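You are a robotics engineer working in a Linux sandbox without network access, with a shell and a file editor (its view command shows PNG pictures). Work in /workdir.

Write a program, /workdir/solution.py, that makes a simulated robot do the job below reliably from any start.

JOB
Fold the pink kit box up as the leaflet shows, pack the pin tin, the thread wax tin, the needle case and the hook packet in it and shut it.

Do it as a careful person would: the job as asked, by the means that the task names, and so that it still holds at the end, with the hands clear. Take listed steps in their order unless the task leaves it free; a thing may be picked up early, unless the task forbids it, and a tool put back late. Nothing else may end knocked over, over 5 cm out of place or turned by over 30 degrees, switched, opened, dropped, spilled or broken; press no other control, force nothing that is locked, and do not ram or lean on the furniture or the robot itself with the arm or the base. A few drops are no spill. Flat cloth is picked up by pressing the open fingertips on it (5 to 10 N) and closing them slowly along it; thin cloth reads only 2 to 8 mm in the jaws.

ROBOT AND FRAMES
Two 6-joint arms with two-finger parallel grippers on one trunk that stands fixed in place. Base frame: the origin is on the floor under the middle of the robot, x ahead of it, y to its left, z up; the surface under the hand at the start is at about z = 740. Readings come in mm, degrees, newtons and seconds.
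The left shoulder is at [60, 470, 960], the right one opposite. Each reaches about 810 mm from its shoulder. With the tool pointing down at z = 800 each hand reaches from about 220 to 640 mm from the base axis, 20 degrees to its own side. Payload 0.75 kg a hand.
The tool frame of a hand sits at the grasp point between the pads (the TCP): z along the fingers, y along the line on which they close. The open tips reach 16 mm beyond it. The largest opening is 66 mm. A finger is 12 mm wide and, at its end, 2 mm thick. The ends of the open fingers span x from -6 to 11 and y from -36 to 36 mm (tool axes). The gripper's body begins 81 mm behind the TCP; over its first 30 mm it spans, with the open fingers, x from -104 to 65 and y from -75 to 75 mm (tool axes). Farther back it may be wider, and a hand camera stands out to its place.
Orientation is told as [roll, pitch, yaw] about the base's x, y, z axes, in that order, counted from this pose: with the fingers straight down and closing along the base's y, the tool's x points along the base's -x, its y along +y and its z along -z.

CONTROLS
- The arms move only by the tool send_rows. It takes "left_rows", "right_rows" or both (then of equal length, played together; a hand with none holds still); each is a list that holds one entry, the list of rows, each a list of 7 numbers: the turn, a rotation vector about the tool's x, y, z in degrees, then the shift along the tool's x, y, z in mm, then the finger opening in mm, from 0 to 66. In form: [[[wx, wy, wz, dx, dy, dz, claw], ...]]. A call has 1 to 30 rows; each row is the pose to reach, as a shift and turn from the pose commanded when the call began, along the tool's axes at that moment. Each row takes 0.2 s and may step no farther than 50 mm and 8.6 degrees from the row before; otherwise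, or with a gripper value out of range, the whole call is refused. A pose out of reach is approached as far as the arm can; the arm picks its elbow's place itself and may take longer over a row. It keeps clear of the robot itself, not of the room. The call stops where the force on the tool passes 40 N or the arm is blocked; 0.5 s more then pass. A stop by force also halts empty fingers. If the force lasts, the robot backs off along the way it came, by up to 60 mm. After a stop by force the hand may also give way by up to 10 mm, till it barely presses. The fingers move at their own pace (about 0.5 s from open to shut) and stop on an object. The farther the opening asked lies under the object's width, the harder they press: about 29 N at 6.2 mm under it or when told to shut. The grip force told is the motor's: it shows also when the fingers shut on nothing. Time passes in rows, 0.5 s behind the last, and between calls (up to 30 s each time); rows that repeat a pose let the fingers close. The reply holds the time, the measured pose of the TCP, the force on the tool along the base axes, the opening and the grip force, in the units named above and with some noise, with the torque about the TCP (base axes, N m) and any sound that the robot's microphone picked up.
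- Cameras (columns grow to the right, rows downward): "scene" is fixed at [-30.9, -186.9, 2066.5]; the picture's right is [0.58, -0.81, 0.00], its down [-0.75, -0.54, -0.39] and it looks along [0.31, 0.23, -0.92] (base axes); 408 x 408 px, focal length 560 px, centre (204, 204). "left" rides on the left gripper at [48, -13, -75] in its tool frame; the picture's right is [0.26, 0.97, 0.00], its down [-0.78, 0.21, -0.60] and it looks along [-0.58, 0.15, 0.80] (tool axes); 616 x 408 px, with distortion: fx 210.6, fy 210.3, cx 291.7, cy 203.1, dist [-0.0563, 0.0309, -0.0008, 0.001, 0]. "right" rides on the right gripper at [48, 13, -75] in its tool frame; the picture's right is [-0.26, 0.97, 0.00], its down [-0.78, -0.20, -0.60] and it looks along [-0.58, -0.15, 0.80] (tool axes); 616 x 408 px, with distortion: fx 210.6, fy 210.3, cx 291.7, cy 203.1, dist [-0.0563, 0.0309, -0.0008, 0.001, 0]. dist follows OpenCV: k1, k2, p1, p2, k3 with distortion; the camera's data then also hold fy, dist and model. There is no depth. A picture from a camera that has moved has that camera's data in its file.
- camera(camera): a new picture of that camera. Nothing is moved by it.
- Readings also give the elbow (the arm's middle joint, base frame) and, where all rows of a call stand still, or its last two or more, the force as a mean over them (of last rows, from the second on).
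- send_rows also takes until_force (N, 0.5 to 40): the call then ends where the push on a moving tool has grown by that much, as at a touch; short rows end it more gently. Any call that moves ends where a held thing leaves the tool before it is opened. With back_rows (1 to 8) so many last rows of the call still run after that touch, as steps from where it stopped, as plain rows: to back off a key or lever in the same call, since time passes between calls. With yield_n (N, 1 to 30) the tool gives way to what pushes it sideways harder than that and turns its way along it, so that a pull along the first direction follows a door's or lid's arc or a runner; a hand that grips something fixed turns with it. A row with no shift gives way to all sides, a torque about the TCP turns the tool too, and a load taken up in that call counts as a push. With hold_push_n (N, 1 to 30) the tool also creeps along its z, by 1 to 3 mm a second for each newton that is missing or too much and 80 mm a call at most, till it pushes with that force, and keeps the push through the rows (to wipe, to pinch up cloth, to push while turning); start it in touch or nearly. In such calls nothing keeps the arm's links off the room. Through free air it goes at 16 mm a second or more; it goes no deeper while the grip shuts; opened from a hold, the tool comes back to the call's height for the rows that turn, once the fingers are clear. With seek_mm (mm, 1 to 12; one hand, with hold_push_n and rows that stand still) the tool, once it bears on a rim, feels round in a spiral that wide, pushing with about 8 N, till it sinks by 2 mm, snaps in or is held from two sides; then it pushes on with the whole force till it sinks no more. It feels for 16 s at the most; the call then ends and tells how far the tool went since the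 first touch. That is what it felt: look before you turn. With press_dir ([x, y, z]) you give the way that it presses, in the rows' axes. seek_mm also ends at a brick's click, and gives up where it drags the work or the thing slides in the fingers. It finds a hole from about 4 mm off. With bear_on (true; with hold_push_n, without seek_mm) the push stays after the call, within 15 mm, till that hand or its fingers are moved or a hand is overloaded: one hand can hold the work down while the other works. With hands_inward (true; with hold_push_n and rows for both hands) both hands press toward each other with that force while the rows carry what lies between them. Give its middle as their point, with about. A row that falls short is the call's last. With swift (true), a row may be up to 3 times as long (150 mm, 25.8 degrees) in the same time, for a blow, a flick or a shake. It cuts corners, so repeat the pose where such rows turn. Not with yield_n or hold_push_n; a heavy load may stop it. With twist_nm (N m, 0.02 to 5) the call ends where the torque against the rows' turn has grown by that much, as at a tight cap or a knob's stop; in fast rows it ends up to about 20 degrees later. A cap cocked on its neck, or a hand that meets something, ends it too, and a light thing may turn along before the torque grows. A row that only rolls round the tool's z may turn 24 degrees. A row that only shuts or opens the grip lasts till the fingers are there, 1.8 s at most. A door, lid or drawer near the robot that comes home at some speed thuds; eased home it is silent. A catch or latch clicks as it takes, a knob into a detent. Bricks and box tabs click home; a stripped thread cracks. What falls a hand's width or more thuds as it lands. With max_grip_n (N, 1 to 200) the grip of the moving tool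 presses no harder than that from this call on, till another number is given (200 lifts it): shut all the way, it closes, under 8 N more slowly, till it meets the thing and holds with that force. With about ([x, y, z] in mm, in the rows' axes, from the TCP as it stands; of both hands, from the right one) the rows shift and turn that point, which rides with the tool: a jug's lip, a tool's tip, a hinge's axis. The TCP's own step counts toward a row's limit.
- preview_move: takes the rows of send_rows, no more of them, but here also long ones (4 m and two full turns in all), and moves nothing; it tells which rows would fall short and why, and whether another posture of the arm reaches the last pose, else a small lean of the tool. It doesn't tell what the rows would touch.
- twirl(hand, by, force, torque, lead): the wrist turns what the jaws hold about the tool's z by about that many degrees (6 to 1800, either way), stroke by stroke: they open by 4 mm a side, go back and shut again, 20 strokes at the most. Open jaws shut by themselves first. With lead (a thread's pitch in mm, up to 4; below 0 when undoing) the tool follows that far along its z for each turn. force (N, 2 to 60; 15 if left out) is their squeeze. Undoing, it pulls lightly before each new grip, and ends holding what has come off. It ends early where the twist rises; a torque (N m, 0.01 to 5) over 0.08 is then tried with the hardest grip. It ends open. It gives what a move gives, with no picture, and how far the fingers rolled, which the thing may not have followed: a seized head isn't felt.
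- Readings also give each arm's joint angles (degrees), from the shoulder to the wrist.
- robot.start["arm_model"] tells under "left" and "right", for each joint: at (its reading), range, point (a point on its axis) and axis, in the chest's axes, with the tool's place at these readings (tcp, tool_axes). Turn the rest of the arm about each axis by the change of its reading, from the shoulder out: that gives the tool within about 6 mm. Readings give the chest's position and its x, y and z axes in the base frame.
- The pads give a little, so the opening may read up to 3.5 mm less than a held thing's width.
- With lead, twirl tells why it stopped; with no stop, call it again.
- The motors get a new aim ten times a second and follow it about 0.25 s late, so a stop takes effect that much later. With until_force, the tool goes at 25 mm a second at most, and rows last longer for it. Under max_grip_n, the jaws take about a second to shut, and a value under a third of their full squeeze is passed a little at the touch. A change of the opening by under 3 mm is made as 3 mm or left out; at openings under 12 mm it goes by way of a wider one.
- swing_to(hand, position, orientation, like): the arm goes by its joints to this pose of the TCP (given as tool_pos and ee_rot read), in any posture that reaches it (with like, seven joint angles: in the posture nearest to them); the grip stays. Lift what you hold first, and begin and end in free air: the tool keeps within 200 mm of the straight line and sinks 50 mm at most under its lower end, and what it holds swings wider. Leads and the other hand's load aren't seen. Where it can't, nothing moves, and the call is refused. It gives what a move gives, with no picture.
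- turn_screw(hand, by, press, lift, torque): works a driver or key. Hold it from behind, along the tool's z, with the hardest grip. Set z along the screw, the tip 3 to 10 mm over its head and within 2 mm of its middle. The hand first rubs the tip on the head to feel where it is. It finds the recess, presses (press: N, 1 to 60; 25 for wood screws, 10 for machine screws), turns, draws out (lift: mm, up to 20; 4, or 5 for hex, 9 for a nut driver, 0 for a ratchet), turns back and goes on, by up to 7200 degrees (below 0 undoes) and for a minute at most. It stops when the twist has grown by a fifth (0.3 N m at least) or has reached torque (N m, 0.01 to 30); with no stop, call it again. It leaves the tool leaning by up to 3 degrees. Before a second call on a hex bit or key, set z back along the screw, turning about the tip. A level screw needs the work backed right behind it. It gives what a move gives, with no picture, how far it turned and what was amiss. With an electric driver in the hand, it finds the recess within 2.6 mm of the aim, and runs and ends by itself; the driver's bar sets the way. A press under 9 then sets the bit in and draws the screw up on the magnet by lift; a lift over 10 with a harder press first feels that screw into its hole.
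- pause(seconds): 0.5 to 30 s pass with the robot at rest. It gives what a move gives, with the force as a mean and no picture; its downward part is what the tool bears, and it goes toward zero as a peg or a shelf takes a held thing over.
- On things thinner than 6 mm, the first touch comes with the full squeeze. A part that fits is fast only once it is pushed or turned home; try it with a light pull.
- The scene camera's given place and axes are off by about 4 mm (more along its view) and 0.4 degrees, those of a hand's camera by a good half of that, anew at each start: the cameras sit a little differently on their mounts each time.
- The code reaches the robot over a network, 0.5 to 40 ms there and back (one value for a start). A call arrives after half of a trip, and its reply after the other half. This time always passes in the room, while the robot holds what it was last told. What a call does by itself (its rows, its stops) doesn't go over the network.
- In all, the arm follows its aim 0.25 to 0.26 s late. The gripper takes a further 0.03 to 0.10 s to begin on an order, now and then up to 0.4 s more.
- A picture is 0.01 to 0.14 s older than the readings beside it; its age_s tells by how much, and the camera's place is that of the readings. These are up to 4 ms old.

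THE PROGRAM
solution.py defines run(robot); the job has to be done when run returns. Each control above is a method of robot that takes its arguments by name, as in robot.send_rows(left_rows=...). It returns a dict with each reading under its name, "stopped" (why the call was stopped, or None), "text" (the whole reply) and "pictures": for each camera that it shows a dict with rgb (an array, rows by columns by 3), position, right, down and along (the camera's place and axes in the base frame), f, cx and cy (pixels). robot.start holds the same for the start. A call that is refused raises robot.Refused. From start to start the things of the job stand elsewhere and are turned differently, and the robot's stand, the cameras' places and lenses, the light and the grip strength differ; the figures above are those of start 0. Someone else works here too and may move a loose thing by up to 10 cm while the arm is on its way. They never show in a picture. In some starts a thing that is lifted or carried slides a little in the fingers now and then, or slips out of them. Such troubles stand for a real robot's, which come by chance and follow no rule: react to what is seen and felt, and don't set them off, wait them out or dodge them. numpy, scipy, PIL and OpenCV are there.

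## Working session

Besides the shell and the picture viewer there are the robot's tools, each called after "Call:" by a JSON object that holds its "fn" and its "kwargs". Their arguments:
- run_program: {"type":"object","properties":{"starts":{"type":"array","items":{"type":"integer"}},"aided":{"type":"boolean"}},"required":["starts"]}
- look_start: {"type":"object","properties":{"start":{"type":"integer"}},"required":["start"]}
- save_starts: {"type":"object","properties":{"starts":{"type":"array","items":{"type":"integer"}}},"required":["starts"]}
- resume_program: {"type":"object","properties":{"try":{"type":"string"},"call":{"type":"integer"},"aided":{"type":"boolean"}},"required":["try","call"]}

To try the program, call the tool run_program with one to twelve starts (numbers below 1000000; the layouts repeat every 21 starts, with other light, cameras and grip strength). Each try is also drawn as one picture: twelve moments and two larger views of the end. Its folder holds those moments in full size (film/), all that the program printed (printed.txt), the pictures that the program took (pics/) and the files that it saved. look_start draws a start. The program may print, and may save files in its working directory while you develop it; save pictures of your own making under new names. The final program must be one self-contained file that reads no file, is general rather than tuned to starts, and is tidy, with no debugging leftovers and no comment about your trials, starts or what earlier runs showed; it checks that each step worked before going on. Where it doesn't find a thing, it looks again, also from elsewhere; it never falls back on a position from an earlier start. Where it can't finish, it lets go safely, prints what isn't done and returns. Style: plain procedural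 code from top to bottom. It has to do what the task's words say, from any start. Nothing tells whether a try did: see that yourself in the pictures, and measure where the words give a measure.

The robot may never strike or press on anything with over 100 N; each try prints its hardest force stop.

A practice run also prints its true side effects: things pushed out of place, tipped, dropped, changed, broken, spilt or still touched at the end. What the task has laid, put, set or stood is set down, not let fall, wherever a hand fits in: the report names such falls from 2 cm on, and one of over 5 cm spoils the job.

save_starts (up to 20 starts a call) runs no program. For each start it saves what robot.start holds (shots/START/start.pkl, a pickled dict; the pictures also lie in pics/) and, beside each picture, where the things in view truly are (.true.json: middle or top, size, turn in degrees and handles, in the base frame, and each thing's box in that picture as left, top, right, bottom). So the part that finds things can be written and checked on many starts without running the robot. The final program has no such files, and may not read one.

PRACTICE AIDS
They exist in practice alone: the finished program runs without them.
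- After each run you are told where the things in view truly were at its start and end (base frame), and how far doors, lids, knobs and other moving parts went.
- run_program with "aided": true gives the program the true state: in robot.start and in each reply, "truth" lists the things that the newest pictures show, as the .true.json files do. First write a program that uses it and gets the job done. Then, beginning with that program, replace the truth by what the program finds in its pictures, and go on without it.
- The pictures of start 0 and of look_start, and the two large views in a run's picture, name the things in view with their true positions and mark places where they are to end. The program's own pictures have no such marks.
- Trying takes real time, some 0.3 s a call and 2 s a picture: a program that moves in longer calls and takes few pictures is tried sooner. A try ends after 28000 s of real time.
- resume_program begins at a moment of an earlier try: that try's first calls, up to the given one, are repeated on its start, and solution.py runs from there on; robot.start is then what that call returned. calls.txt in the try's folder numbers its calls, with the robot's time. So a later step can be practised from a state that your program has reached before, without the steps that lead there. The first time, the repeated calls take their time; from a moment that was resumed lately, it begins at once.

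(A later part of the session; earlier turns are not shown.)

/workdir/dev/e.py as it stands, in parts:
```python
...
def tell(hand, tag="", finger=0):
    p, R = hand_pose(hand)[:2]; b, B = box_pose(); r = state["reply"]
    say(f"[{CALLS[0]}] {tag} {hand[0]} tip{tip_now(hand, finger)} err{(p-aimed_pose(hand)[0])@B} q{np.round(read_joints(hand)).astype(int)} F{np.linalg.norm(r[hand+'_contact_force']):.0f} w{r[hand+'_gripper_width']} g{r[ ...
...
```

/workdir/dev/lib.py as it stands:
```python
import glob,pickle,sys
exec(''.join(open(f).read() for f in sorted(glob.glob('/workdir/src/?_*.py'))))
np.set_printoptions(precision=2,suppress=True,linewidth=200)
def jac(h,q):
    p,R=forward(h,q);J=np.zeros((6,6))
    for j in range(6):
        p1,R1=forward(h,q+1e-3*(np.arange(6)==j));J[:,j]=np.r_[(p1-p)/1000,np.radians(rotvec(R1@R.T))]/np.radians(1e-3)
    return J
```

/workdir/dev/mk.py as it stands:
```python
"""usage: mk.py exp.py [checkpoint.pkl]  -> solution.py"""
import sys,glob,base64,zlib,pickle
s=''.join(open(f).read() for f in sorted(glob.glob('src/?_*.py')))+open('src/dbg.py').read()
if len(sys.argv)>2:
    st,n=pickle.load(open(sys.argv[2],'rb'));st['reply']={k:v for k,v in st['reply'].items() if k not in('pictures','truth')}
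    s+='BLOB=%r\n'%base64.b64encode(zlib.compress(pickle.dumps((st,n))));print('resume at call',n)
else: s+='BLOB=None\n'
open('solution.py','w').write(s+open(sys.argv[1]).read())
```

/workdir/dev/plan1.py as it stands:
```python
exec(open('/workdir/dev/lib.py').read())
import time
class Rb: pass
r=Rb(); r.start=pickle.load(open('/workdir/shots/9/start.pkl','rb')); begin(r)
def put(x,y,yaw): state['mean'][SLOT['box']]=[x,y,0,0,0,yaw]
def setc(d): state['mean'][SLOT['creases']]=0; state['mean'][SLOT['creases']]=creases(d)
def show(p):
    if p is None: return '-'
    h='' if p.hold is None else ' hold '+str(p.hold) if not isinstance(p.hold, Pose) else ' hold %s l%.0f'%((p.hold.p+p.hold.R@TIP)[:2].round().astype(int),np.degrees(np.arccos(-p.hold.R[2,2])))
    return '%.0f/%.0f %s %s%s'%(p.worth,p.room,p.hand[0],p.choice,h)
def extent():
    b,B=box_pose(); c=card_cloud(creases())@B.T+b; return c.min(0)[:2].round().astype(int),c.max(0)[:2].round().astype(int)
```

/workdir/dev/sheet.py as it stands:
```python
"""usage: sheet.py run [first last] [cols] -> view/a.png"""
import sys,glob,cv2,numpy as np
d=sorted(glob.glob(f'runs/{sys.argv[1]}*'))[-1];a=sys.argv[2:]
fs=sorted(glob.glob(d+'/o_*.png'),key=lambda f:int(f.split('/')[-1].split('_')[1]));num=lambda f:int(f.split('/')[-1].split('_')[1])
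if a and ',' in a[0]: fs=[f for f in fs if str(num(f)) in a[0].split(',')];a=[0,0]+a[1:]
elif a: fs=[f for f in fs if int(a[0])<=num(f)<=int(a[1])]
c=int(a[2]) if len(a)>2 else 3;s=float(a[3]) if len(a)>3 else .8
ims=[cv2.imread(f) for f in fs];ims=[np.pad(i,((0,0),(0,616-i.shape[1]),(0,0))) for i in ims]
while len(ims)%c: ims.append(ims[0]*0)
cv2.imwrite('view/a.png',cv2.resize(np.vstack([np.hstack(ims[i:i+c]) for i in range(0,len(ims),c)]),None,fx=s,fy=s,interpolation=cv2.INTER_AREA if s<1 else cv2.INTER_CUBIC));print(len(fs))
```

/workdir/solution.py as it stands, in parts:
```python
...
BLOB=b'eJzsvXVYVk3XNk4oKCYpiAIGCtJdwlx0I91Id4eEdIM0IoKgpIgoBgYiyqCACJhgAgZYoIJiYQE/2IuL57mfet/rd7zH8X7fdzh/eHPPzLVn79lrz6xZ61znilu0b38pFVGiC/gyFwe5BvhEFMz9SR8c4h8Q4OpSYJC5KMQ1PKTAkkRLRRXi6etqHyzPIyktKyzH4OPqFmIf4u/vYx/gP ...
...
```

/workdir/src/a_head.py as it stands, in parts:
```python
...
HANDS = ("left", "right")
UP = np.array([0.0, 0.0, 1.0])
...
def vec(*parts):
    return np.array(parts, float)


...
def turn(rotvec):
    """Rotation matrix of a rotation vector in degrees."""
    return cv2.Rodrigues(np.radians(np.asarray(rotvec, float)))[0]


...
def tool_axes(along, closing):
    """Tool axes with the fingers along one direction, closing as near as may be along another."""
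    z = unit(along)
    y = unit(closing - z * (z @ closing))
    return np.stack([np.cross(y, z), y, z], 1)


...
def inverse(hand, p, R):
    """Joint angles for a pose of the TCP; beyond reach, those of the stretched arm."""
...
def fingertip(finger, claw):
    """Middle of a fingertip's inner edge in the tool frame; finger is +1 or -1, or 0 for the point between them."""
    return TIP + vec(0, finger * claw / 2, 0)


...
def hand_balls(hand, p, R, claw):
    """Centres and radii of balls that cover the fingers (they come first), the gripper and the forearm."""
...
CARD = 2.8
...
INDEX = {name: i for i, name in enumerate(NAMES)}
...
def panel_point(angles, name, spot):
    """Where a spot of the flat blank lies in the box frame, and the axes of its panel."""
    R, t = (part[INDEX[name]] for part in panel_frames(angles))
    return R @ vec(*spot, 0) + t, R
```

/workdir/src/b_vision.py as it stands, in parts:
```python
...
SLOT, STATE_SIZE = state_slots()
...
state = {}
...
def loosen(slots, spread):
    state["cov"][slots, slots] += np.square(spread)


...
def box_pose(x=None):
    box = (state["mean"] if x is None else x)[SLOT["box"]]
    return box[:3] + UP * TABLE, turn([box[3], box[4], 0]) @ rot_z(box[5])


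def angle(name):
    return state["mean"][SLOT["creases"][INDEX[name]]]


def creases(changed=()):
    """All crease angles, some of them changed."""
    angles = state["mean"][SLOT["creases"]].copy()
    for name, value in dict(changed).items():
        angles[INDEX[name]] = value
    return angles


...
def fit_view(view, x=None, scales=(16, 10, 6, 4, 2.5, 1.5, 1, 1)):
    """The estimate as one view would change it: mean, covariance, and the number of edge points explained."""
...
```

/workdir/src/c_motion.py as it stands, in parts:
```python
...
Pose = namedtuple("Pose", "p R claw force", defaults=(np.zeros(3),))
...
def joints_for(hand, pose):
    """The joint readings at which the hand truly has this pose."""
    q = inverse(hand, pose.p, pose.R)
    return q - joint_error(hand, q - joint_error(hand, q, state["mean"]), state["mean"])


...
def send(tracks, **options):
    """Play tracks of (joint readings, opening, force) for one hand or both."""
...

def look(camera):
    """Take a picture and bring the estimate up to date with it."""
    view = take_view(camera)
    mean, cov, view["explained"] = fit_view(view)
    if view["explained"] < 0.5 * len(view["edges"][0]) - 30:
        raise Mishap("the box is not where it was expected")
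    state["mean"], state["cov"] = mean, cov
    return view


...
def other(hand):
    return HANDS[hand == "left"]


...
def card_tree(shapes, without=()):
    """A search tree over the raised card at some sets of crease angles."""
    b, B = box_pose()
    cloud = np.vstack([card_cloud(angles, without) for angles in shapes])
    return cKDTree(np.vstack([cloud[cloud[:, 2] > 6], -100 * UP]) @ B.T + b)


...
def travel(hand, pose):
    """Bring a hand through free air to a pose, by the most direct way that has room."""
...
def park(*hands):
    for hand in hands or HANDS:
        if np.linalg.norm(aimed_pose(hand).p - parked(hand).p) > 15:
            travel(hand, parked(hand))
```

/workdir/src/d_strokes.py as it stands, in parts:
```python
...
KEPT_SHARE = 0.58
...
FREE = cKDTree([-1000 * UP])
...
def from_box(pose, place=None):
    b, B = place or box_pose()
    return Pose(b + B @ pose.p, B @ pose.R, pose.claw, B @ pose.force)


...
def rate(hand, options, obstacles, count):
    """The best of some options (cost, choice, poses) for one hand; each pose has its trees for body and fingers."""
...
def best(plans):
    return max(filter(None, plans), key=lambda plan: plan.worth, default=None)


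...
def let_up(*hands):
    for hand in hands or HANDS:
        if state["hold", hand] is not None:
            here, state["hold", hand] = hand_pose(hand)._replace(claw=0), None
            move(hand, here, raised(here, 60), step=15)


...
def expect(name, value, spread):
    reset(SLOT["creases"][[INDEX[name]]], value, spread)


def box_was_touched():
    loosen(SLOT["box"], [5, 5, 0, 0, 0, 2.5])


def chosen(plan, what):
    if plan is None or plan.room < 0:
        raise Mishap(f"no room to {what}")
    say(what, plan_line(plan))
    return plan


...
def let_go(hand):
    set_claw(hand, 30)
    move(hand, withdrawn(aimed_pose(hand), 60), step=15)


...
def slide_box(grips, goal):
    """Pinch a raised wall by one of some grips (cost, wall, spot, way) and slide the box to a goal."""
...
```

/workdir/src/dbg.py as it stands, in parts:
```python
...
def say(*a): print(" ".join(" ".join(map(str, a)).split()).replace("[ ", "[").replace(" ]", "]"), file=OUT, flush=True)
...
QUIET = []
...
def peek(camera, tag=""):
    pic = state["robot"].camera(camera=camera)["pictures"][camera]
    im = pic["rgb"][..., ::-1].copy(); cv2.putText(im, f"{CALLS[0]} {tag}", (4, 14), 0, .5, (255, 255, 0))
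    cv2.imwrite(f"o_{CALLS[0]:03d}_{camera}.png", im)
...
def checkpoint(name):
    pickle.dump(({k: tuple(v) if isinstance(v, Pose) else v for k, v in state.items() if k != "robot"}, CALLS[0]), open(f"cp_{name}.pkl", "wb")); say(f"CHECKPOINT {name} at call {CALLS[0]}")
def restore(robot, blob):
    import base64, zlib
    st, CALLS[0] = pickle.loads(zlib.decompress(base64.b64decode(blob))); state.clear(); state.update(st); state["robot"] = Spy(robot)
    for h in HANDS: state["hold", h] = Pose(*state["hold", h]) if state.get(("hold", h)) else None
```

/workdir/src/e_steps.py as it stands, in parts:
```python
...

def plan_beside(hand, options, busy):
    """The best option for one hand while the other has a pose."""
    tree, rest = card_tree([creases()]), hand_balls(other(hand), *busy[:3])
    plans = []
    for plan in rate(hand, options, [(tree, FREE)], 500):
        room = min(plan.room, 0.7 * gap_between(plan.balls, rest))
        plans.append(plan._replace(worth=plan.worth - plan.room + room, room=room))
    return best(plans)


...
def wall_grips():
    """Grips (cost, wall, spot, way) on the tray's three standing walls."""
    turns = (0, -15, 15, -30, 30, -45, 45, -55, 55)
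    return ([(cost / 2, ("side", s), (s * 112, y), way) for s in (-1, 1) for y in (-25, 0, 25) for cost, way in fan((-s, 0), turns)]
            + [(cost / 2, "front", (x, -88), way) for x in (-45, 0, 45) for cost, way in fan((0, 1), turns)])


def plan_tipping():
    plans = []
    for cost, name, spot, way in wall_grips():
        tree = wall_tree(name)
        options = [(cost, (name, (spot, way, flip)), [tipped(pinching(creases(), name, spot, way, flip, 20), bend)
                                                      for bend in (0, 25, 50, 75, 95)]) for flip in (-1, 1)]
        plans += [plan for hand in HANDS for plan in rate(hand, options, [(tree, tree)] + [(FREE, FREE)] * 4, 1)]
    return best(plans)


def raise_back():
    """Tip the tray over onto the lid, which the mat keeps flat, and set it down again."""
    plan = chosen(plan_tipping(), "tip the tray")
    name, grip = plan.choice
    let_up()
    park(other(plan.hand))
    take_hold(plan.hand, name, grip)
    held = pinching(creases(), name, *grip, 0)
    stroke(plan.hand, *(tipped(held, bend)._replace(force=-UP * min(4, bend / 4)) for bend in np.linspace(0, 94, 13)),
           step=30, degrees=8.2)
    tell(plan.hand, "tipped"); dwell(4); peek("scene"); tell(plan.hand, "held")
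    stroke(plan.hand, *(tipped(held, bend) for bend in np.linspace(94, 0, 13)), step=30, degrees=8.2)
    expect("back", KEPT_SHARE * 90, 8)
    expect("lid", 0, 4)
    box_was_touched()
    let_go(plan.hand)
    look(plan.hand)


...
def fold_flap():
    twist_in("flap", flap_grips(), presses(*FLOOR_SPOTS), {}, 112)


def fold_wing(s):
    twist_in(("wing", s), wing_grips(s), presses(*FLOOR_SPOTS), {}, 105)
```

View /workdir/view/a.png

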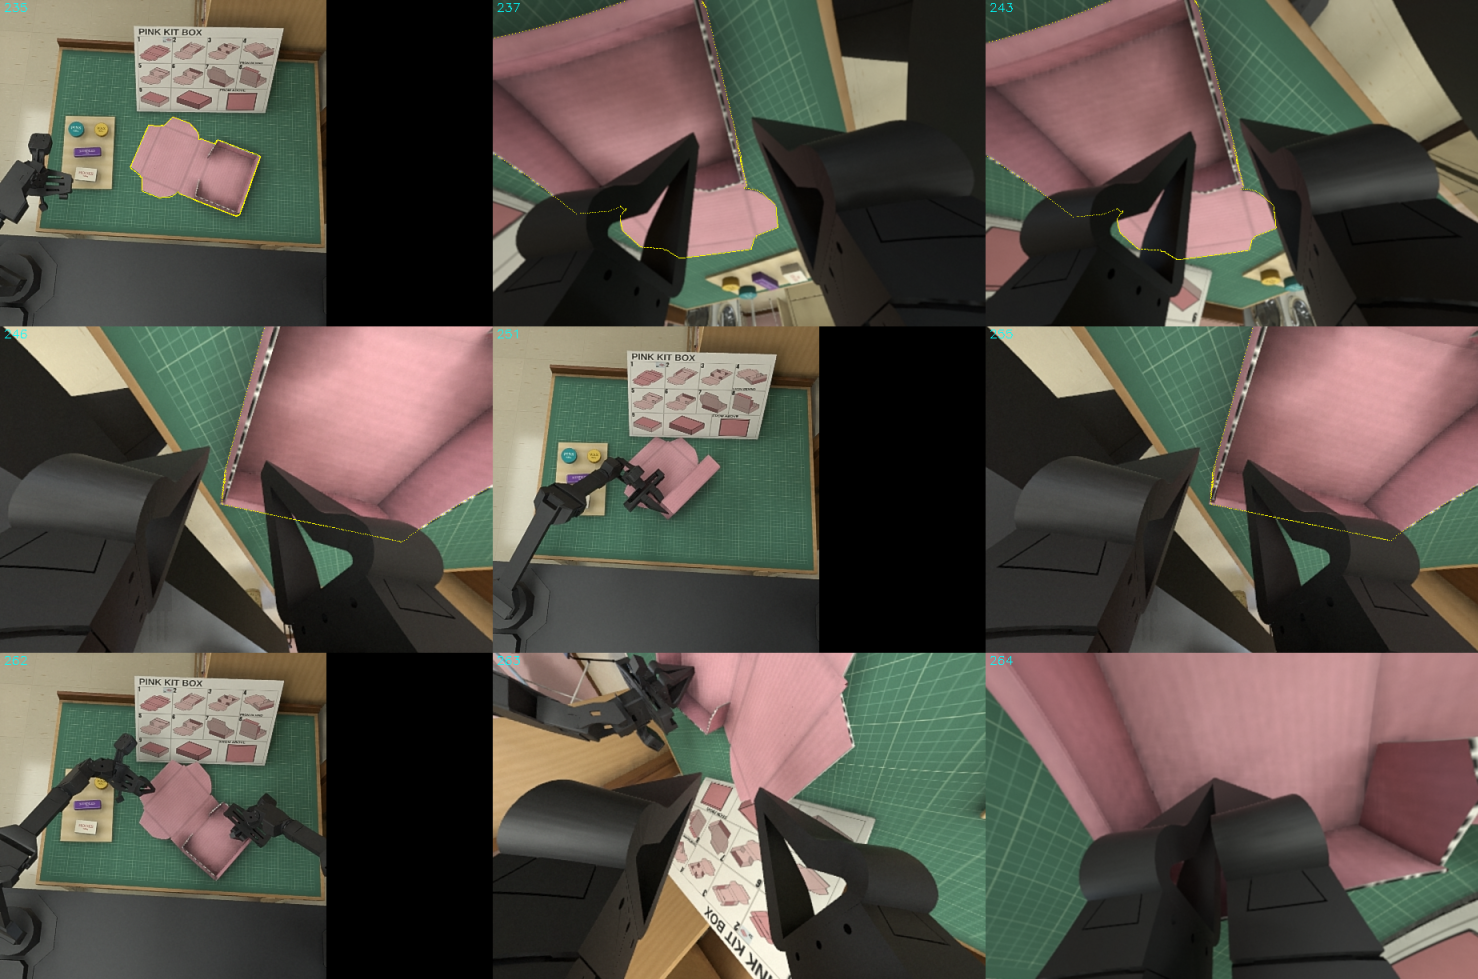

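```bash
cd /workdir && python3 - <<'E'
s=open('src/c_motion.py').read()
s=s.replace('''    mean, cov, view["explained"] = fit_view(view)
    if view["explained"]''','''    mean, cov, view["explained"] = fit_view(view)
    for guess in other_guesses():
        if view["explained"] < 0.85 * len(view["edges"][0]) - 10:
            mean, cov, view["explained"] = max((mean, cov, view["explained"]), fit_view(view, guess), key=lambda fit: fit[2])
    if view["explained"]''')
s=s.replace('''def look(camera):''','''def other_guesses():
    """The estimate with one of its least known entries shifted."""
    spread = np.sqrt(np.diag(state["cov"]))
    for i in np.argsort(-spread)[:3]:
        for shift in (-2, 2) * int(spread[i] > 4):
            yield state["mean"] + shift * state["cov"][i] / spread[i]


def look(camera):''')
open('src/c_motion.py','w').write(s)
s=open('src/e_steps.py').read()
s=s.replace('np.linspace(0, 94, 13)','np.linspace(0, 103, 14)').replace('np.linspace(94, 0, 13)','np.linspace(103, 0, 14)').replace('(0, 25, 50, 75, 95)','(0, 25, 50, 75, 103)')
s=s.replace('''    expect("back", KEPT_SHARE * 90, 8)
    expect("lid", 0, 4)
    box_was_touched()
    let_go(plan.hand)
    look(plan.hand)
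''','''    expect("back", 38, 12)
    expect("lid", 0, 3)
    box_was_touched()
    let_go(plan.hand)
    park()
    look("scene")
''')
open('src/e_steps.py','w').write(s)
E
cat dev/common.py > dev/e.py; cat >> dev/e.py <<'E'
def run(robot):
    restore(robot, BLOB); QUIET.extend([("front ear", -1), ("front ear", 1), "rim", "inner", "front"])
    try:
        raise_back(); checkpoint("back")
        fold_flap(); checkpoint("flap")
        slide_box(wall_grips(), vec(350, 0, -90)); checkpoint("turned")
        fold_wing(-1); fold_wing(1); let_up(); park(); look("scene"); checkpoint("wings")
    except Mishap as e:
        say("MISHAP", e); peek("scene"); peek("left"); peek("right")
E
python3 dev/mk.py dev/e.py runs/043_start9/cp_pretip.pkl
```

```text
resume at call 243
```

Call:
{"fn": "resume_program", "kwargs": {"try": "043_start9", "call": 243, "aided": true}}

```text
start 9: the program ran to its end; ended at 646 s after 72 calls; force stops 0; side effects: none; picture: runs/044_start9/film.png
truly, at the start (base frame, mm): pink kit box middle [448.0, -71.0, 741.0], turned 0.0 degrees; pin tin middle [528.0, 374.0, 757.0], turned -88.0 degrees; pink kit box inside top [448.0, -69.0, 743.0], turned 0.0 degrees; thread wax tin middle [532.0, 294.0, 757.0], turned -88.0 degrees; needle case middle [455.0, 331.0, 757.0], turned -84.0 degrees; hook packet middle [382.0, 328.0, 757.0], turned -93.0 degrees; notions board middle [460.0, 331.0, 744.0], turned -88.0 degrees; pink kit box left side middle [328.0, -71.0, 741.0], turned to 0.0 degrees (shut 90.0, open 0.0); pink kit box left back ear middle [328.0, 25.0, 741.0], turned to 0.0 degrees (shut 90.0, open 0.0); pink kit box lid flap middle [449.0, 201.0, 741.0], turned to 0.0 degrees (shut 90.0, open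 0.0); pink kit box left lid wing middle [339.0, 119.0, 741.0], turned to 0.0 degrees (shut 90.0, open 0.0); pink kit box left front ear middle [328.0, -168.0, 741.0], turned to -0.0 degrees (shut 90.0, open 0.0); pink kit box back wall middle [449.0, 25.0, 741.0], turned to -0.0 degrees (shut 90.0, open 0.0); pink kit box lid middle [449.0, 115.0, 741.0], turned to 0.0 degrees (shut 90.0, open 0.0); pink kit box front wall middle [448.0, -167.0, 741.0], turned to -0.0 degrees (shut 90.0, open 0.0); pink kit box wall top middle [448.0, -194.0, 741.0], turned to -0.0 degrees (shut 90.0, open 0.0)
truly, at the end (base frame, mm): pink kit box middle [356.0, 3.0, 741.0], turned -88.0 degrees; pin tin middle [528.0, 374.0, 757.0], turned -88.0 degrees; pink kit box inside top [358.0, 3.0, 743.0], turned -88.0 degrees; thread wax tin middle [532.0, 294.0, 757.0], turned -88.0 degrees; needle case middle [455.0, 331.0, 757.0], turned -84.0 degrees; hook packet middle [382.0, 328.0, 757.0], turned -93.0 degrees; notions board middle [460.0, 331.0, 744.0], turned -88.0 degrees; pink kit box left side middle [352.0, 100.0, 766.0], turned to 90.5 degrees (shut 90.0, open 0.0); pink kit box right side middle [360.0, -94.0, 766.0], turned to 88.7 degrees (shut 90.0, open 0.0); pink kit box left lid wing middle [507.0, 110.0, 826.0], turned to 58.8 degrees (shut 90.0, open 0.0); pink kit box right lid wing middle [514.0, -92.0, 826.0], turned to 58.8 degrees (shut 90.0, open 0.0); pink kit box left back ear middle [423.0, 75.0, 765.0], turned to 86.5 degrees (shut 90.0, open 0.0); pink kit box right back ear middle [430.0, -64.0, 766.0], turned to 84.1 degrees (shut 90.0, open 0.0); pink kit box wall top middle [288.0, 1.0, 790.0], turned to 76.3 degrees (shut 90.0, open 0.0); pink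 kit box inner wall middle [291.0, 1.0, 768.0], turned to 102.6 degrees (shut 90.0, open 0.0); pink kit box front wall middle [284.0, 1.0, 766.0], turned to 89.6 degrees (shut 90.0, open 0.0)
truly, parts that move: pink kit box left side turns from 90 (shut) to 0 (open) degrees: 0 at the start, 0 to 91.6 on the way, 90.5 at the end; pink kit box left back ear turns from 90 (shut) to 0 (open) degrees: 0 at the start, 0 to 93.7 on the way, 86.5 at the end; pink kit box lid flap turns from 90 (shut) to 0 (open) degrees: 0 at the start, 0 to 112 on the way, 64 at the end; pink kit box left lid wing turns from 90 (shut) to 0 (open) degrees: 0 at the start, 0 to 103.9 on the way, 58.8 at the end; pink kit box left front ear turns from 90 (shut) to 0 (open) degrees: -0 at the start, -0 to 90 on the way, 89.6 at the end; pink kit box back wall turns from 90 (shut) to 0 (open) degrees: -0 at the start, -0.7 to 90.7 on the way, 37.7 at the end; pink kit box lid turns from 90 (shut) to 0 (open) degrees: 0 at the start, -0.5 to 8 on the way, 0.5 at the end; pink kit box front wall turns from 90 (shut) to 0 (open) degrees: -0 at the start, -0 to 90.5 on the way, 89.6 at the end
```

```bash
cd /workdir && cat runs/044_start9/dbg.txt; python3 dev/sheet.py 044_start9 230 370 4 0.6
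```

```text
tip the tray PLAN 12/15 l ('front', ((0, -88), array([0.5, 0.9]), 1))
[246] look left 392/422 EST [349.3 -87.5 -39.7] ssi-=91 bea-=82 ssi+=92 bea+=81 TRUE (360,-85,2,-39) ssi-=92 bea-=82 ssi+=91 bea+=81
[249] tipped l tip[5. 120.3 101.3] err[5. 1.1 10.5] q[33 58 81 113 82 -46] F18 w8.4 g32.4 (424,-14,79,-37,t98) back=91 lid=8 ssi-=89 bea-=91 ssi+=89 bea+=91
[251] held l tip[5.3 121. 100.9] err[5.3 1.8 10.4] q[33 58 81 113 83 -46] F17 w8.4 g33.1 (424,-14,79,-37,t99) back=91 lid=8 ssi-=89 bea-=94 ssi+=89 bea+=94
[256] look scene 434/437 EST [350.6 -87. -39.2] back=38 lid=1 ssi-=91 bea-=82 ssi+=92 bea+=81 TRUE (359,-85,1,-39) ssi+=89 bea+=85
CHECKPOINT back at call 256
fold a flap PLAN 24/25 l ((-30, 275), array([0.5, -0.9]), -1) hold [0 -20] l15
[261] look left 152/156 EST [350.7 -86.9 -39.2] back=39 ssi-=91 bea-=82 ssi+=92 bea+=81 TRUE (360,-84,1,-39) back=39 ssi-=89 bea-=85 ssi+=89 bea+=85
[264] twisted l tip[-30.4 194.6 119.2] err[-0.3 2. -3.] q[66 45 82 -75 69 49] F9 w2.0 g33.4 (358,-84,1,-38) back=36 lid=2 flap=112 ssi-=89 ssi+=89 bea+=84
[270] look left 157/185 EST [349. -82.4 -38.5] back=38 lid=1 flap=65 ssi-=91 bea-=82 ssi+=92 bea+=81 TRUE (358,-84,1,-38) back=36 flap=64 ssi-=89 bea-=85 ssi+=89 bea+=84
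CHECKPOINT flap at call 270
take hold of the box PLAN 25/25 l (('side', -1), ((-112, 0), array([1., 0.]), -1))
[274] look left 137/147 EST [350.1 -83.1 -38.3] back=38 lid=1 flap=65 ssi-=92 bea-=82 ssi+=92 bea+=81 TRUE (358,-83,1,-38) back=36 ssi-=89 bea-=85 bea+=84
[280] look left 180/181 EST [349.9 -1.1 -89.3] back=38 lid=1 flap=65 ssi-=92 bea-=82 ssi+=92 bea+=81 TRUE (356,2,1,-89) back=36 ssi-=91 bea-=86 ssi+=89 bea+=84
CHECKPOINT turned at call 280
fold a flap PLAN 10/13 l ((-111, 195), array([1. , -0.3]), -1) hold [0 -20] l0
[286] look left 55/57 EST [350.1 -1. -89.3] back=38 lid=1 flap=65 ssi-=92 bea-=82 ssi+=92 bea+=81 TRUE (356,2,1,-89) back=36 ssi-=91 bea-=86 ssi+=89 bea+=84
[289] twisted l tip[-89.1 157.4 87.9] err[-2.1 0.9 -2.1] q[50 54 49 -30 75 65] F18 w1.7 g32.6 (356,2,1,-88) back=33 lid=5 flap=64 ssi-=91 wwi-=103 ssi+=89 bea+=84
[295] look left 88/166 EST [350.6 -1.7 -88.1] back=38 lid=1 flap=65 ssi-=92 bea-=82 wwi-=62 ssi+=92 bea+=81 TRUE (355,2,1,-88) back=34 flap=64 ssi-=90 bea-=86 wwi-=59 ssi+=89 bea+=84
fold a flap PLAN 9/14 r ((111, 175), array([-1. , -0.3]), 1) hold [0 -20] l0
[302] look right 16/16 EST [350.6 -1.7 -88.1] back=38 lid=1 flap=65 ssi-=92 bea-=82 wwi-=62 ssi+=92 bea+=81 TRUE (355,2,1,-88) back=34 ssi-=90 bea-=86 ssi+=89 bea+=84
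[305] twisted r tip[86. 138.7 74.6] err[-0.9 -2.5 -2.6] q[52 52 54 -28 68 64] F21 w1.7 g32.9 (356,3,1,-88) back=37 lid=1 ssi-=90 bea-=86 ssi+=89 bea+=84 wwi+=104
[311] look right 116/118 EST [350.3 1.1 -88.4] back=38 lid=1 flap=65 ssi-=92 bea-=82 wwi-=62 ssi+=92 bea+=81 wwi+=62 TRUE (356,3,1,-88) back=38 ssi-=90 bea-=86 ssi+=89 bea+=84 wwi+=59
[315] look scene 205/205 EST [349.7 0.7 -88.1] back=38 lid=1 flap=65 ssi-=92 bea-=82 wwi-=59 ssi+=91 bea+=81 wwi+=62 TRUE (356,3,1,-88) ssi-=90 bea-=86 wwi-=59 ssi+=89 bea+=84 wwi+=59
CHECKPOINT wings at call 315
15
```

View /workdir/view/a.png

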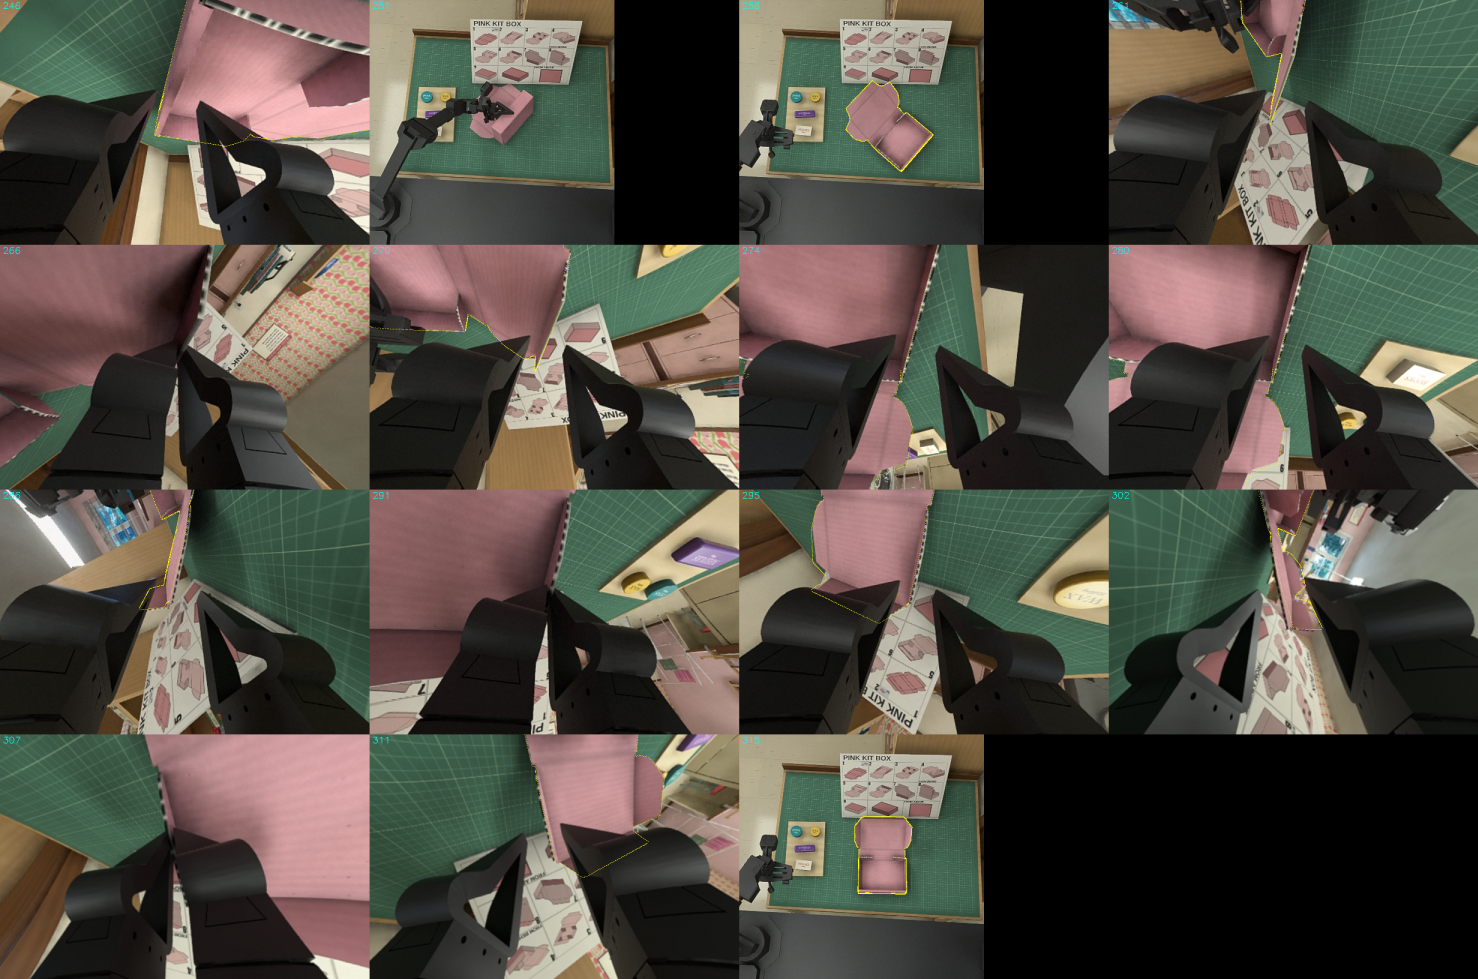

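```bash
cd /workdir && cat > src/g_close.py <<'E'


# ---------------------------------------------------------------- shutting the lid
# Each hand straddles an edge of the lid: one fingertip bears on the lid's outer face and the other
# keeps the wing, or the flap, folded in beyond square, so that it passes inside the wall.

LID_HINGE = 119.7


def straddling(shape, spot, out, overlap, tilt, skew, finger, claw, force=np.zeros(3)):
    """One fingertip so far in from a spot on the lid's edge; the tool points inward, tilted toward the lid."""
    point, F = panel_point(shape, "lid", spot)
    out, outer = F @ vec(*out, 0), -F[:, 2]
    c, s = np.cos(np.radians(tilt)), np.sin(np.radians(tilt))
    across = outer * c - out * s
    R = tool_axes(turn(across * skew) @ (-out * c - outer * s), finger * across)
    return Pose(point + outer * CARD / 2 - out * overlap - R @ fingertip(finger, claw), R, claw, force)


def lid_shape(total):
    """Crease angles as the lid swings over: the back wall goes first, then the lid's own crease."""
    back = np.interp(total, [0, 55, 100], [0, 55, 90])
    return creases({"back": back, "lid": total - back})


def swinging(s, skews, finger, total, out=0):
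    """A hand at wing s while the lid has swung so far; out draws it sideways off the lid."""
    tilt, claw = np.interp(total, [60, 130], [0, 22]), 29
    overlap = 7 + claw * np.sin(np.radians(tilt)) - out
    skew = s * np.interp(total, [40, 160], skews)
    return straddling(lid_shape(total), (s * 92, LID_HINGE + 80), (s, 0), overlap, tilt, skew, finger, claw,
                      -UP * np.interp(total, [55, 85], [0, 2]))


def plan_swing(s):
    hand, start = HANDS[bool((box_pose()[1] @ vec(s, 0, 0))[1] < 0)], angle("back") + angle("lid")
    totals = (start, 70, 100, 130, 159)
    options = [((abs(a) + abs(b)) / 10, ((a, b), finger), [swinging(s, (a, b), finger, start, 45)]
                + [swinging(s, (a, b), finger, total) for total in totals])
               for a, b, finger in product((-30, -15, 0, 15, 30), (-30, -15, 0, 15, 30), (-1, 1))]
    return best(rate(hand, options, [(card_tree([lid_shape(total)]), FREE) for total in (start, *totals)], 1))


def tucking(x, skew, finger, total, out=0):
    """A hand at the flap."""
    tilt, claw = 25, 23
    return straddling(lid_shape(total), (x, 252.7), (0, 1), 6 + claw * np.sin(np.radians(tilt)) - out, tilt, skew, finger, claw)


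def plan_tuck(hand, busy):
    options = [(abs(skew) / 8 + abs(x) / 15, (x, skew, finger), [tucking(x, skew, finger, 159, 40), tucking(x, skew, finger, 171)])
               for x, skew, finger in product((0, -25, 25, -50, 50), (0, -15, 15, -30, 30, -45, 45), (-1, 1))]
    return plan_beside(hand, options, busy, [lid_shape(159), lid_shape(171)])
E
python3 - <<'E'
s=open('/workdir/src/e_steps.py').read()
s=s.replace('''def plan_beside(hand, options, busy):
    """The best option for one hand while the other has a pose."""
    tree, rest = card_tree([creases()]), hand_balls(other(hand), *busy[:3])
    plans = []
    for plan in rate(hand, options, [(tree, FREE)], 500):''','''def plan_beside(hand, options, busy, shapes):
    """The best option for one hand while the other has a pose."""
    rest, plans = hand_balls(other(hand), *busy[:3]), []
    for plan in rate(hand, options, [(card_tree([shape]), FREE) for shape in shapes], 500):''')
open('/workdir/src/e_steps.py','w').write(s)
E
cat > /tmp/t.py <<'E'
exec(open('/workdir/dev/plan1.py').read())
T={("side",-1):91,("side",1):91,"front":90,"rim":84,"inner":96,("front ear",-1):90,("front ear",1):90,("back ear",-1):85,("back ear",1):85,"back":36,"flap":64,("wing",-1):59,("wing",1):59}
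for pl in [(350,0,-90),(370,0,-90),(390,0,-90),(410,0,-90)]:
    setc(T); put(*pl); t=time.time(); print(pl, extent())
    for s in (-1,1):
        p=plan_swing(s); print('  ',show(p))
        if p:
            busy=from_box(swinging(s,*p.choice,159)); print('      tuck',show(plan_tuck(other(p.hand),busy)), [inverse(p.hand,*from_box(swinging(s,*p.choice,tt))[:2]).round().astype(int).tolist() for tt in (36,100,159)])
E
python3 /tmp/t.py
```

```text
(350, 0, -90) (array([ 278, -113]), array([568, 113]))
   15/16 l ((-15, 0), -1)
      tuck -10/-6 r (0, -30, -1) [[19, 63, 65, 87, 79, 108], [25, 42, 103, 96, 74, 26], [31, 40, 115, 102, 62, -41]]
   15/16 r ((-15, 0), 1)
      tuck -10/-6 l (0, -30, -1) [[19, 63, 65, 87, 79, 108], [25, 42, 103, 96, 74, 26], [31, 40, 115, 102, 62, -41]]
(370, 0, -90) (array([ 298, -113]), array([588, 113]))
   7/9 l ((-15, 0), -1)
      tuck 6/6 r (0, 0, -1) [[19, 67, 57, 86, 80, 112], [24, 44, 98, 94, 74, 29], [30, 41, 111, 99, 62, -38]]
   7/9 r ((-15, 0), 1)
      tuck 6/6 l (0, 0, -1) [[19, 67, 57, 86, 80, 112], [24, 44, 98, 94, 74, 29], [30, 41, 111, 99, 62, -38]]
(390, 0, -90) (array([ 318, -113]), array([608, 113]))
   0/0 l ((0, 0), -1)
      tuck 19/19 r (0, 0, -1) [[19, 67, 65, 103, 76, 101], [23, 50, 91, 97, 82, 29], [28, 43, 106, 96, 62, -35]]
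   0/0 r ((0, 0), 1)
      tuck 19/19 l (0, 0, -1) [[19, 67, 65, 103, 76, 101], [23, 50, 91, 97, 82, 29], [28, 43, 106, 96, 62, -35]]
(410, 0, -90) (array([ 338, -113]), array([628, 113]))
   0/0 l ((0, 0), -1)
      tuck 25/25 r (0, 0, -1) [[18, 70, 57, 101, 76, 106], [22, 53, 85, 96, 82, 32], [27, 45, 102, 94, 63, -31]]
   0/0 r ((0, 0), 1)
      tuck 25/25 l (0, 0, 1) [[18, 70, 57, 101, 76, 106], [22, 53, 85, 96, 82, 32], [27, 45, 102, 94, 63, -31]]
```

```bash
cd /workdir && python3 - <<'E'
s=open('/workdir/src/g_close.py').read()
a=s.index('def tucking')
s=s[:a]+'''def tucking(tilt, skew, finger, total, out=0):
    """A hand at the flap."""
    return straddling(lid_shape(total), (0, 252.7), (0, 1), 7 + 22 * np.tan(np.radians(tilt)) - out, tilt, skew, finger,
                      22 / np.cos(np.radians(tilt)))


def plan_tuck(hand, busy):
    options = [(abs(skew) / 8 + tilt / 10, (tilt, skew, finger), [tucking(tilt, skew, finger, 159, 30), tucking(tilt, skew, finger, 171)])
               for tilt, skew, finger in product((25, 35, 45), (0, -15, 15, -30, 30, -45, 45), (-1, 1))]
    return plan_beside(hand, options, busy, [lid_shape(159), lid_shape(171)])
'''
open('/workdir/src/g_close.py','w').write(s)
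E
sed -i 's/(350,0,-90),(370,0,-90),(390,0,-90),(410,0,-90)/(340,0,-90),(350,0,-90),(360,0,-90)/' /tmp/t.py; python3 /tmp/t.py
```

```text
(340, 0, -90) (array([ 268, -113]), array([558, 113]))
   18/19 l ((-15, 0), -1)
      tuck -10/-1 r (35, 45, 1) [[20, 61, 69, 88, 79, 106], [26, 41, 105, 97, 74, 24], [32, 39, 117, 103, 62, -42]]
   18/19 r ((-15, 0), 1)
      tuck -10/-1 l (35, -45, -1) [[20, 61, 69, 88, 79, 106], [26, 41, 105, 97, 74, 24], [32, 39, 117, 103, 62, -42]]
(350, 0, -90) (array([ 278, -113]), array([568, 113]))
   15/16 l ((-15, 0), -1)
      tuck -2/6 r (45, 30, 1) [[19, 63, 65, 87, 79, 108], [25, 42, 103, 96, 74, 26], [31, 40, 115, 102, 62, -41]]
   15/16 r ((-15, 0), 1)
      tuck -2/6 l (45, -30, -1) [[19, 63, 65, 87, 79, 108], [25, 42, 103, 96, 74, 26], [31, 40, 115, 102, 62, -41]]
(360, 0, -90) (array([ 288, -113]), array([578, 113]))
   11/13 l ((-15, 0), -1)
      tuck 7/11 r (45, 0, -1) [[19, 65, 61, 87, 79, 110], [25, 43, 101, 95, 74, 27], [30, 41, 113, 100, 62, -39]]
   11/13 r ((-15, 0), 1)
      tuck 7/11 l (45, 0, 1) [[19, 65, 61, 87, 79, 110], [25, 43, 101, 95, 74, 27], [30, 41, 113, 100, 62, -39]]
```

```bash
cd /workdir && cat >> src/g_close.py <<'E'


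def stroke_both(poses):
    """Play equally many poses with both hands."""
    send({hand: [(joints_for(hand, pose), pose.claw, pose.force) for pose in map(from_box, poses[hand])] for hand in HANDS})
E
cat dev/common.py > dev/e.py; cat >> dev/e.py <<'E'
def run(robot):
    restore(robot, BLOB); QUIET.extend([("front ear", -1), ("front ear", 1), "rim", "inner", "front", ("back ear", -1), ("back ear", 1)])
    try:
        plans = {s: chosen(plan_swing(s), "swing") for s in (-1, 1)}
        def at(s, total, out=0): return swinging(s, *plans[s].choice, total, out)
        def tot(): return angle("back") + angle("lid")
        def both(tag):
            for s in plans: tell(plans[s].hand, tag, plans[s].choice[1])
        loosen(SLOT["creases"][[INDEX["back"]]], 4)
        for s, plan in plans.items():
            travel(plan.hand, from_box(at(s, tot(), 65))); look(plan.hand)
        start = tot()
        def behind(pose, gap): return pose._replace(p=pose.p - panel_point(creases(), "lid", (0, 200))[1][:, 2] * gap, claw=pose.claw)
        stroke_both({plans[s].hand: [behind(at(s, start, out), np.interp(out, [0, 12], [1, 3])) for out in np.linspace(60, 0, 13)] for s in plans})
        both("engaged"); peek("left"); peek("right"); checkpoint("engaged")
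        for a, b in ((start, 70), (70, 100), (100, 125), (125, 145), (145, 159)):
            stroke_both({plans[s].hand: [at(s, total) for total in np.linspace(a, b, int((b - a) / 3) + 1)[1:]] for s in plans})
            both(f"to {b}"); peek("left"); peek("scene")
        checkpoint("swung")
    except Mishap as e:
        say("MISHAP", e); peek("scene"); peek("left"); peek("right")
E
python3 dev/mk.py dev/e.py runs/044_start9/cp_wings.pkl
```

```text
resume at call 315
```

Call:
{"fn": "resume_program", "kwargs": {"try": "044_start9", "call": 315, "aided": true}}

```text
start 9: the program ran to its end; ended at 672 s after 22 calls; force stops 0; side effects: kitbox front is still touched; kitbox lid is still touched; picture: runs/045_start9/film.png
truly, at the start (base frame, mm): pink kit box middle [448.0, -71.0, 741.0], turned 0.0 degrees; pin tin middle [528.0, 374.0, 757.0], turned -88.0 degrees; pink kit box inside top [448.0, -69.0, 743.0], turned 0.0 degrees; thread wax tin middle [532.0, 294.0, 757.0], turned -88.0 degrees; needle case middle [455.0, 331.0, 757.0], turned -84.0 degrees; hook packet middle [382.0, 328.0, 757.0], turned -93.0 degrees; notions board middle [460.0, 331.0, 744.0], turned -88.0 degrees; pink kit box left side middle [328.0, -71.0, 741.0], turned to 0.0 degrees (shut 90.0, open 0.0); pink kit box left back ear middle [328.0, 25.0, 741.0], turned to 0.0 degrees (shut 90.0, open 0.0); pink kit box lid flap middle [449.0, 201.0, 741.0], turned to 0.0 degrees (shut 90.0, open 0.0); pink kit box left lid wing middle [339.0, 119.0, 741.0], turned to 0.0 degrees (shut 90.0, open 0.0); pink kit box left front ear middle [328.0, -168.0, 741.0], turned to -0.0 degrees (shut 90.0, open 0.0); pink kit box back wall middle [449.0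, 25.0, 741.0], turned to -0.0 degrees (shut 90.0, open 0.0); pink kit box lid middle [449.0, 115.0, 741.0], turned to 0.0 degrees (shut 90.0, open 0.0); pink kit box front wall middle [448.0, -167.0, 741.0], turned to -0.0 degrees (shut 90.0, open 0.0); pink kit box wall top middle [448.0, -194.0, 741.0], turned to -0.0 degrees (shut 90.0, open 0.0)
truly, at the end (base frame, mm): pink kit box middle [247.0, -5.0, 741.0], turned -90.0 degrees; pin tin middle [528.0, 374.0, 757.0], turned -88.0 degrees; pink kit box inside top [249.0, -5.0, 743.0], turned -90.0 degrees; thread wax tin middle [532.0, 294.0, 757.0], turned -88.0 degrees; needle case middle [456.0, 283.0, 757.0], turned -83.0 degrees; hook packet middle [382.0, 328.0, 757.0], turned -93.0 degrees; pink kit box left lid wing middle [338.0, 94.0, 859.0], turned to 68.9 degrees (shut 90.0, open 0.0); pink kit box right lid wing middle [339.0, -106.0, 858.0], turned to 58.8 degrees (shut 90.0, open 0.0); pink kit box right back ear middle [317.0, -75.0, 766.0], turned to 88.0 degrees (shut 90.0, open 0.0); pink kit box left back ear middle [316.0, 65.0, 765.0], turned to 88.6 degrees (shut 90.0, open 0.0); pink kit box lid middle [353.0, -5.0, 851.0], turned to 2.3 degrees (shut 90.0, open 0.0); pink kit box back wall middle [327.0, -5.0, 764.0], turned to 71.4 degrees (shut 90.0, open 0.0); pink kit box left side middle [247.0, 92.0, 766.0], turned to 90.5 degrees (shut 90.0, open 0.0); pink kit box right side middle [247.0, -102.0, 766.0], turned to 88.7 degrees (shut 90.0, open 0.0); pink kit box lid flap middle [357.0, -5.0, 928.0], turned to 63.9 degrees (shut 90.0, open 0.0); pink kit box wall top middle [179.0, -4.0, 790.0], turned to 76.2 degrees (shut 90.0, open 0.0)
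truly, parts that move: pink kit box left side turns from 90 (shut) to 0 (open) degrees: 0 at the start, 0 to 91.6 on the way, 90.5 at the end; pink kit box left back ear turns from 90 (shut) to 0 (open) degrees: 0 at the start, 0 to 93.7 on the way, 88.6 at the end; pink kit box lid flap turns from 90 (shut) to 0 (open) degrees: 0 at the start, 0 to 112 on the way, 63.9 at the end; pink kit box left lid wing turns from 90 (shut) to 0 (open) degrees: 0 at the start, 0 to 125.7 on the way, 68.9 at the end; pink kit box left front ear turns from 90 (shut) to 0 (open) degrees: -0 at the start, -0 to -0 on the way, -0 at the end; pink kit box back wall turns from 90 (shut) to 0 (open) degrees: -0 at the start, -0.3 to 90.7 on the way, 71.4 at the end; pink kit box lid turns from 90 (shut) to 0 (open) degrees: 0 at the start, -0.5 to 11.7 on the way, 2.3 at the end; pink kit box front wall turns from 90 (shut) to 0 (open) degrees: -0 at the start, -0 to 90.5 on the way, 89.6 at the end
```

```bash
cd /workdir && cat runs/045_start9/dbg.txt; python3 dev/sheet.py 045_start9 230 370 4 0.6
```

```text
swing PLAN 21/24 l ((-15, -15), -1)
swing PLAN 14/15 r ((-15, 0), 1)
[317] look left 93/94 EST [349.8 0.5 -88.1] back=39 lid=1 flap=65 ssi-=92 wwi-=59 ssi+=91 wwi+=62 TRUE (356,3,1,-88) back=38 flap=64 ssi-=90 wwi-=59 wwi+=59
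[319] look right 74/75 EST [350. 0.9 -88.2] back=38 lid=1 flap=65 ssi-=92 wwi-=59 ssi+=91 wwi+=62 TRUE (356,3,1,-88) back=38 flap=64 ssi-=90 wwi-=59 ssi+=89 wwi+=59
[320] engaged l tip[-94.1 180.5 52.1] err[-9.7 7.5 -3.1] q[18 60 71 87 76 104] F19 w29.7 g0.4 (357,4,4,-87,t2) back=38 flap=64 ssi-=90 wwi-=94 ssi+=89 wwi+=94
[320] engaged r tip[91.2 175.9 51.1] err[7. 3.2 -5.] q[20 64 62 85 76 108] F21 w28.3 g1.0 (357,4,4,-87,t2) back=38 flap=64 ssi-=90 wwi-=94 ssi+=89 wwi+=94
CHECKPOINT engaged at call 322
[323] to 70 l tip[-93. 128.9 98.1] err[-9.2 8.8 -5.7] q[21 45 94 91 68 65] F14 w29.7 g0.0 (341,6,1,-89) back=56 lid=4 flap=64 ssi-=90 wwi-=93 ssi+=89 wwi+=90
[323] to 70 r tip[92.1 121. 90.1] err[8.5 2.3 -9.7] q[22 49 90 93 70 64] F15 w27.7 g0.1 (341,6,1,-89) back=56 lid=4 flap=64 ssi-=90 wwi-=93 ssi+=89 wwi+=90
[326] to 100 l tip[-83.5 63.3 118.5] err[-4.7 3.9 -4.4] q[26 37 107 92 64 30] F8 w29.1 g3.1 (315,14,2,-89) back=74 lid=5 flap=64 ssi-=90 wwi-=123 ssi+=89 wwi+=77
[326] to 100 r tip[81.6 57.8 109.9] err[2.8 -0.5 -4.3] q[26 43 100 93 71 27] F10 w27.7 g0.4 (315,14,2,-89) back=74 lid=5 flap=64 ssi-=90 wwi-=123 ssi+=89 wwi+=77
[329] to 125 l tip[-79.6 30.2 108.7] err[-4.3 3.7 -2.9] q[30 33 114 94 56 4] F9 w27.2 g2.3 (312,13,1,-90) back=86 lid=12 flap=64 ssi-=90 wwi-=126 ssi+=89 wwi+=80
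[329] to 125 r tip[77. 23.5 105.6] err[2. -2.7 -5.7] q[28 42 103 89 68 4] F11 w27.7 g0.0 (312,13,1,-90) back=86 lid=12 flap=64 ssi-=90 wwi-=126 ssi+=89 wwi+=80
[332] to 145 l tip[-78.7 9. 88.5] err[-4.3 2.3 -4.9] q[35 32 121 109 49 -28] F5 w27.7 g0.0 (251,-2,2,-92) back=72 lid=2 flap=64 ssi-=90 wwi-=70 ssi+=89 wwi+=59
[332] to 145 r tip[75. 3.4 88.] err[0.8 -3. -5.] q[30 40 109 93 62 -20] F12 w27.7 g0.1 (251,-2,2,-92) back=72 lid=2 flap=64 ssi-=90 wwi-=70 ssi+=89 wwi+=59
[335] to 159 l tip[-78.6 1.1 74.] err[-4.3 3.5 -3.5] q[38 33 126 125 49 -53] F5 w28.0 g0.6 (247,-4,1,-90) back=71 lid=2 flap=64 ssi-=90 wwi-=69 ssi+=89 wwi+=59
[335] to 159 r tip[75.1 -6.4 74.1] err[0.8 -3.5 -2.8] q[32 41 113 98 58 -39] F5 w27.7 g0.0 (247,-4,1,-90) back=71 lid=2 flap=64 ssi-=90 wwi-=69 ssi+=89 wwi+=59
CHECKPOINT swung at call 337
14
```

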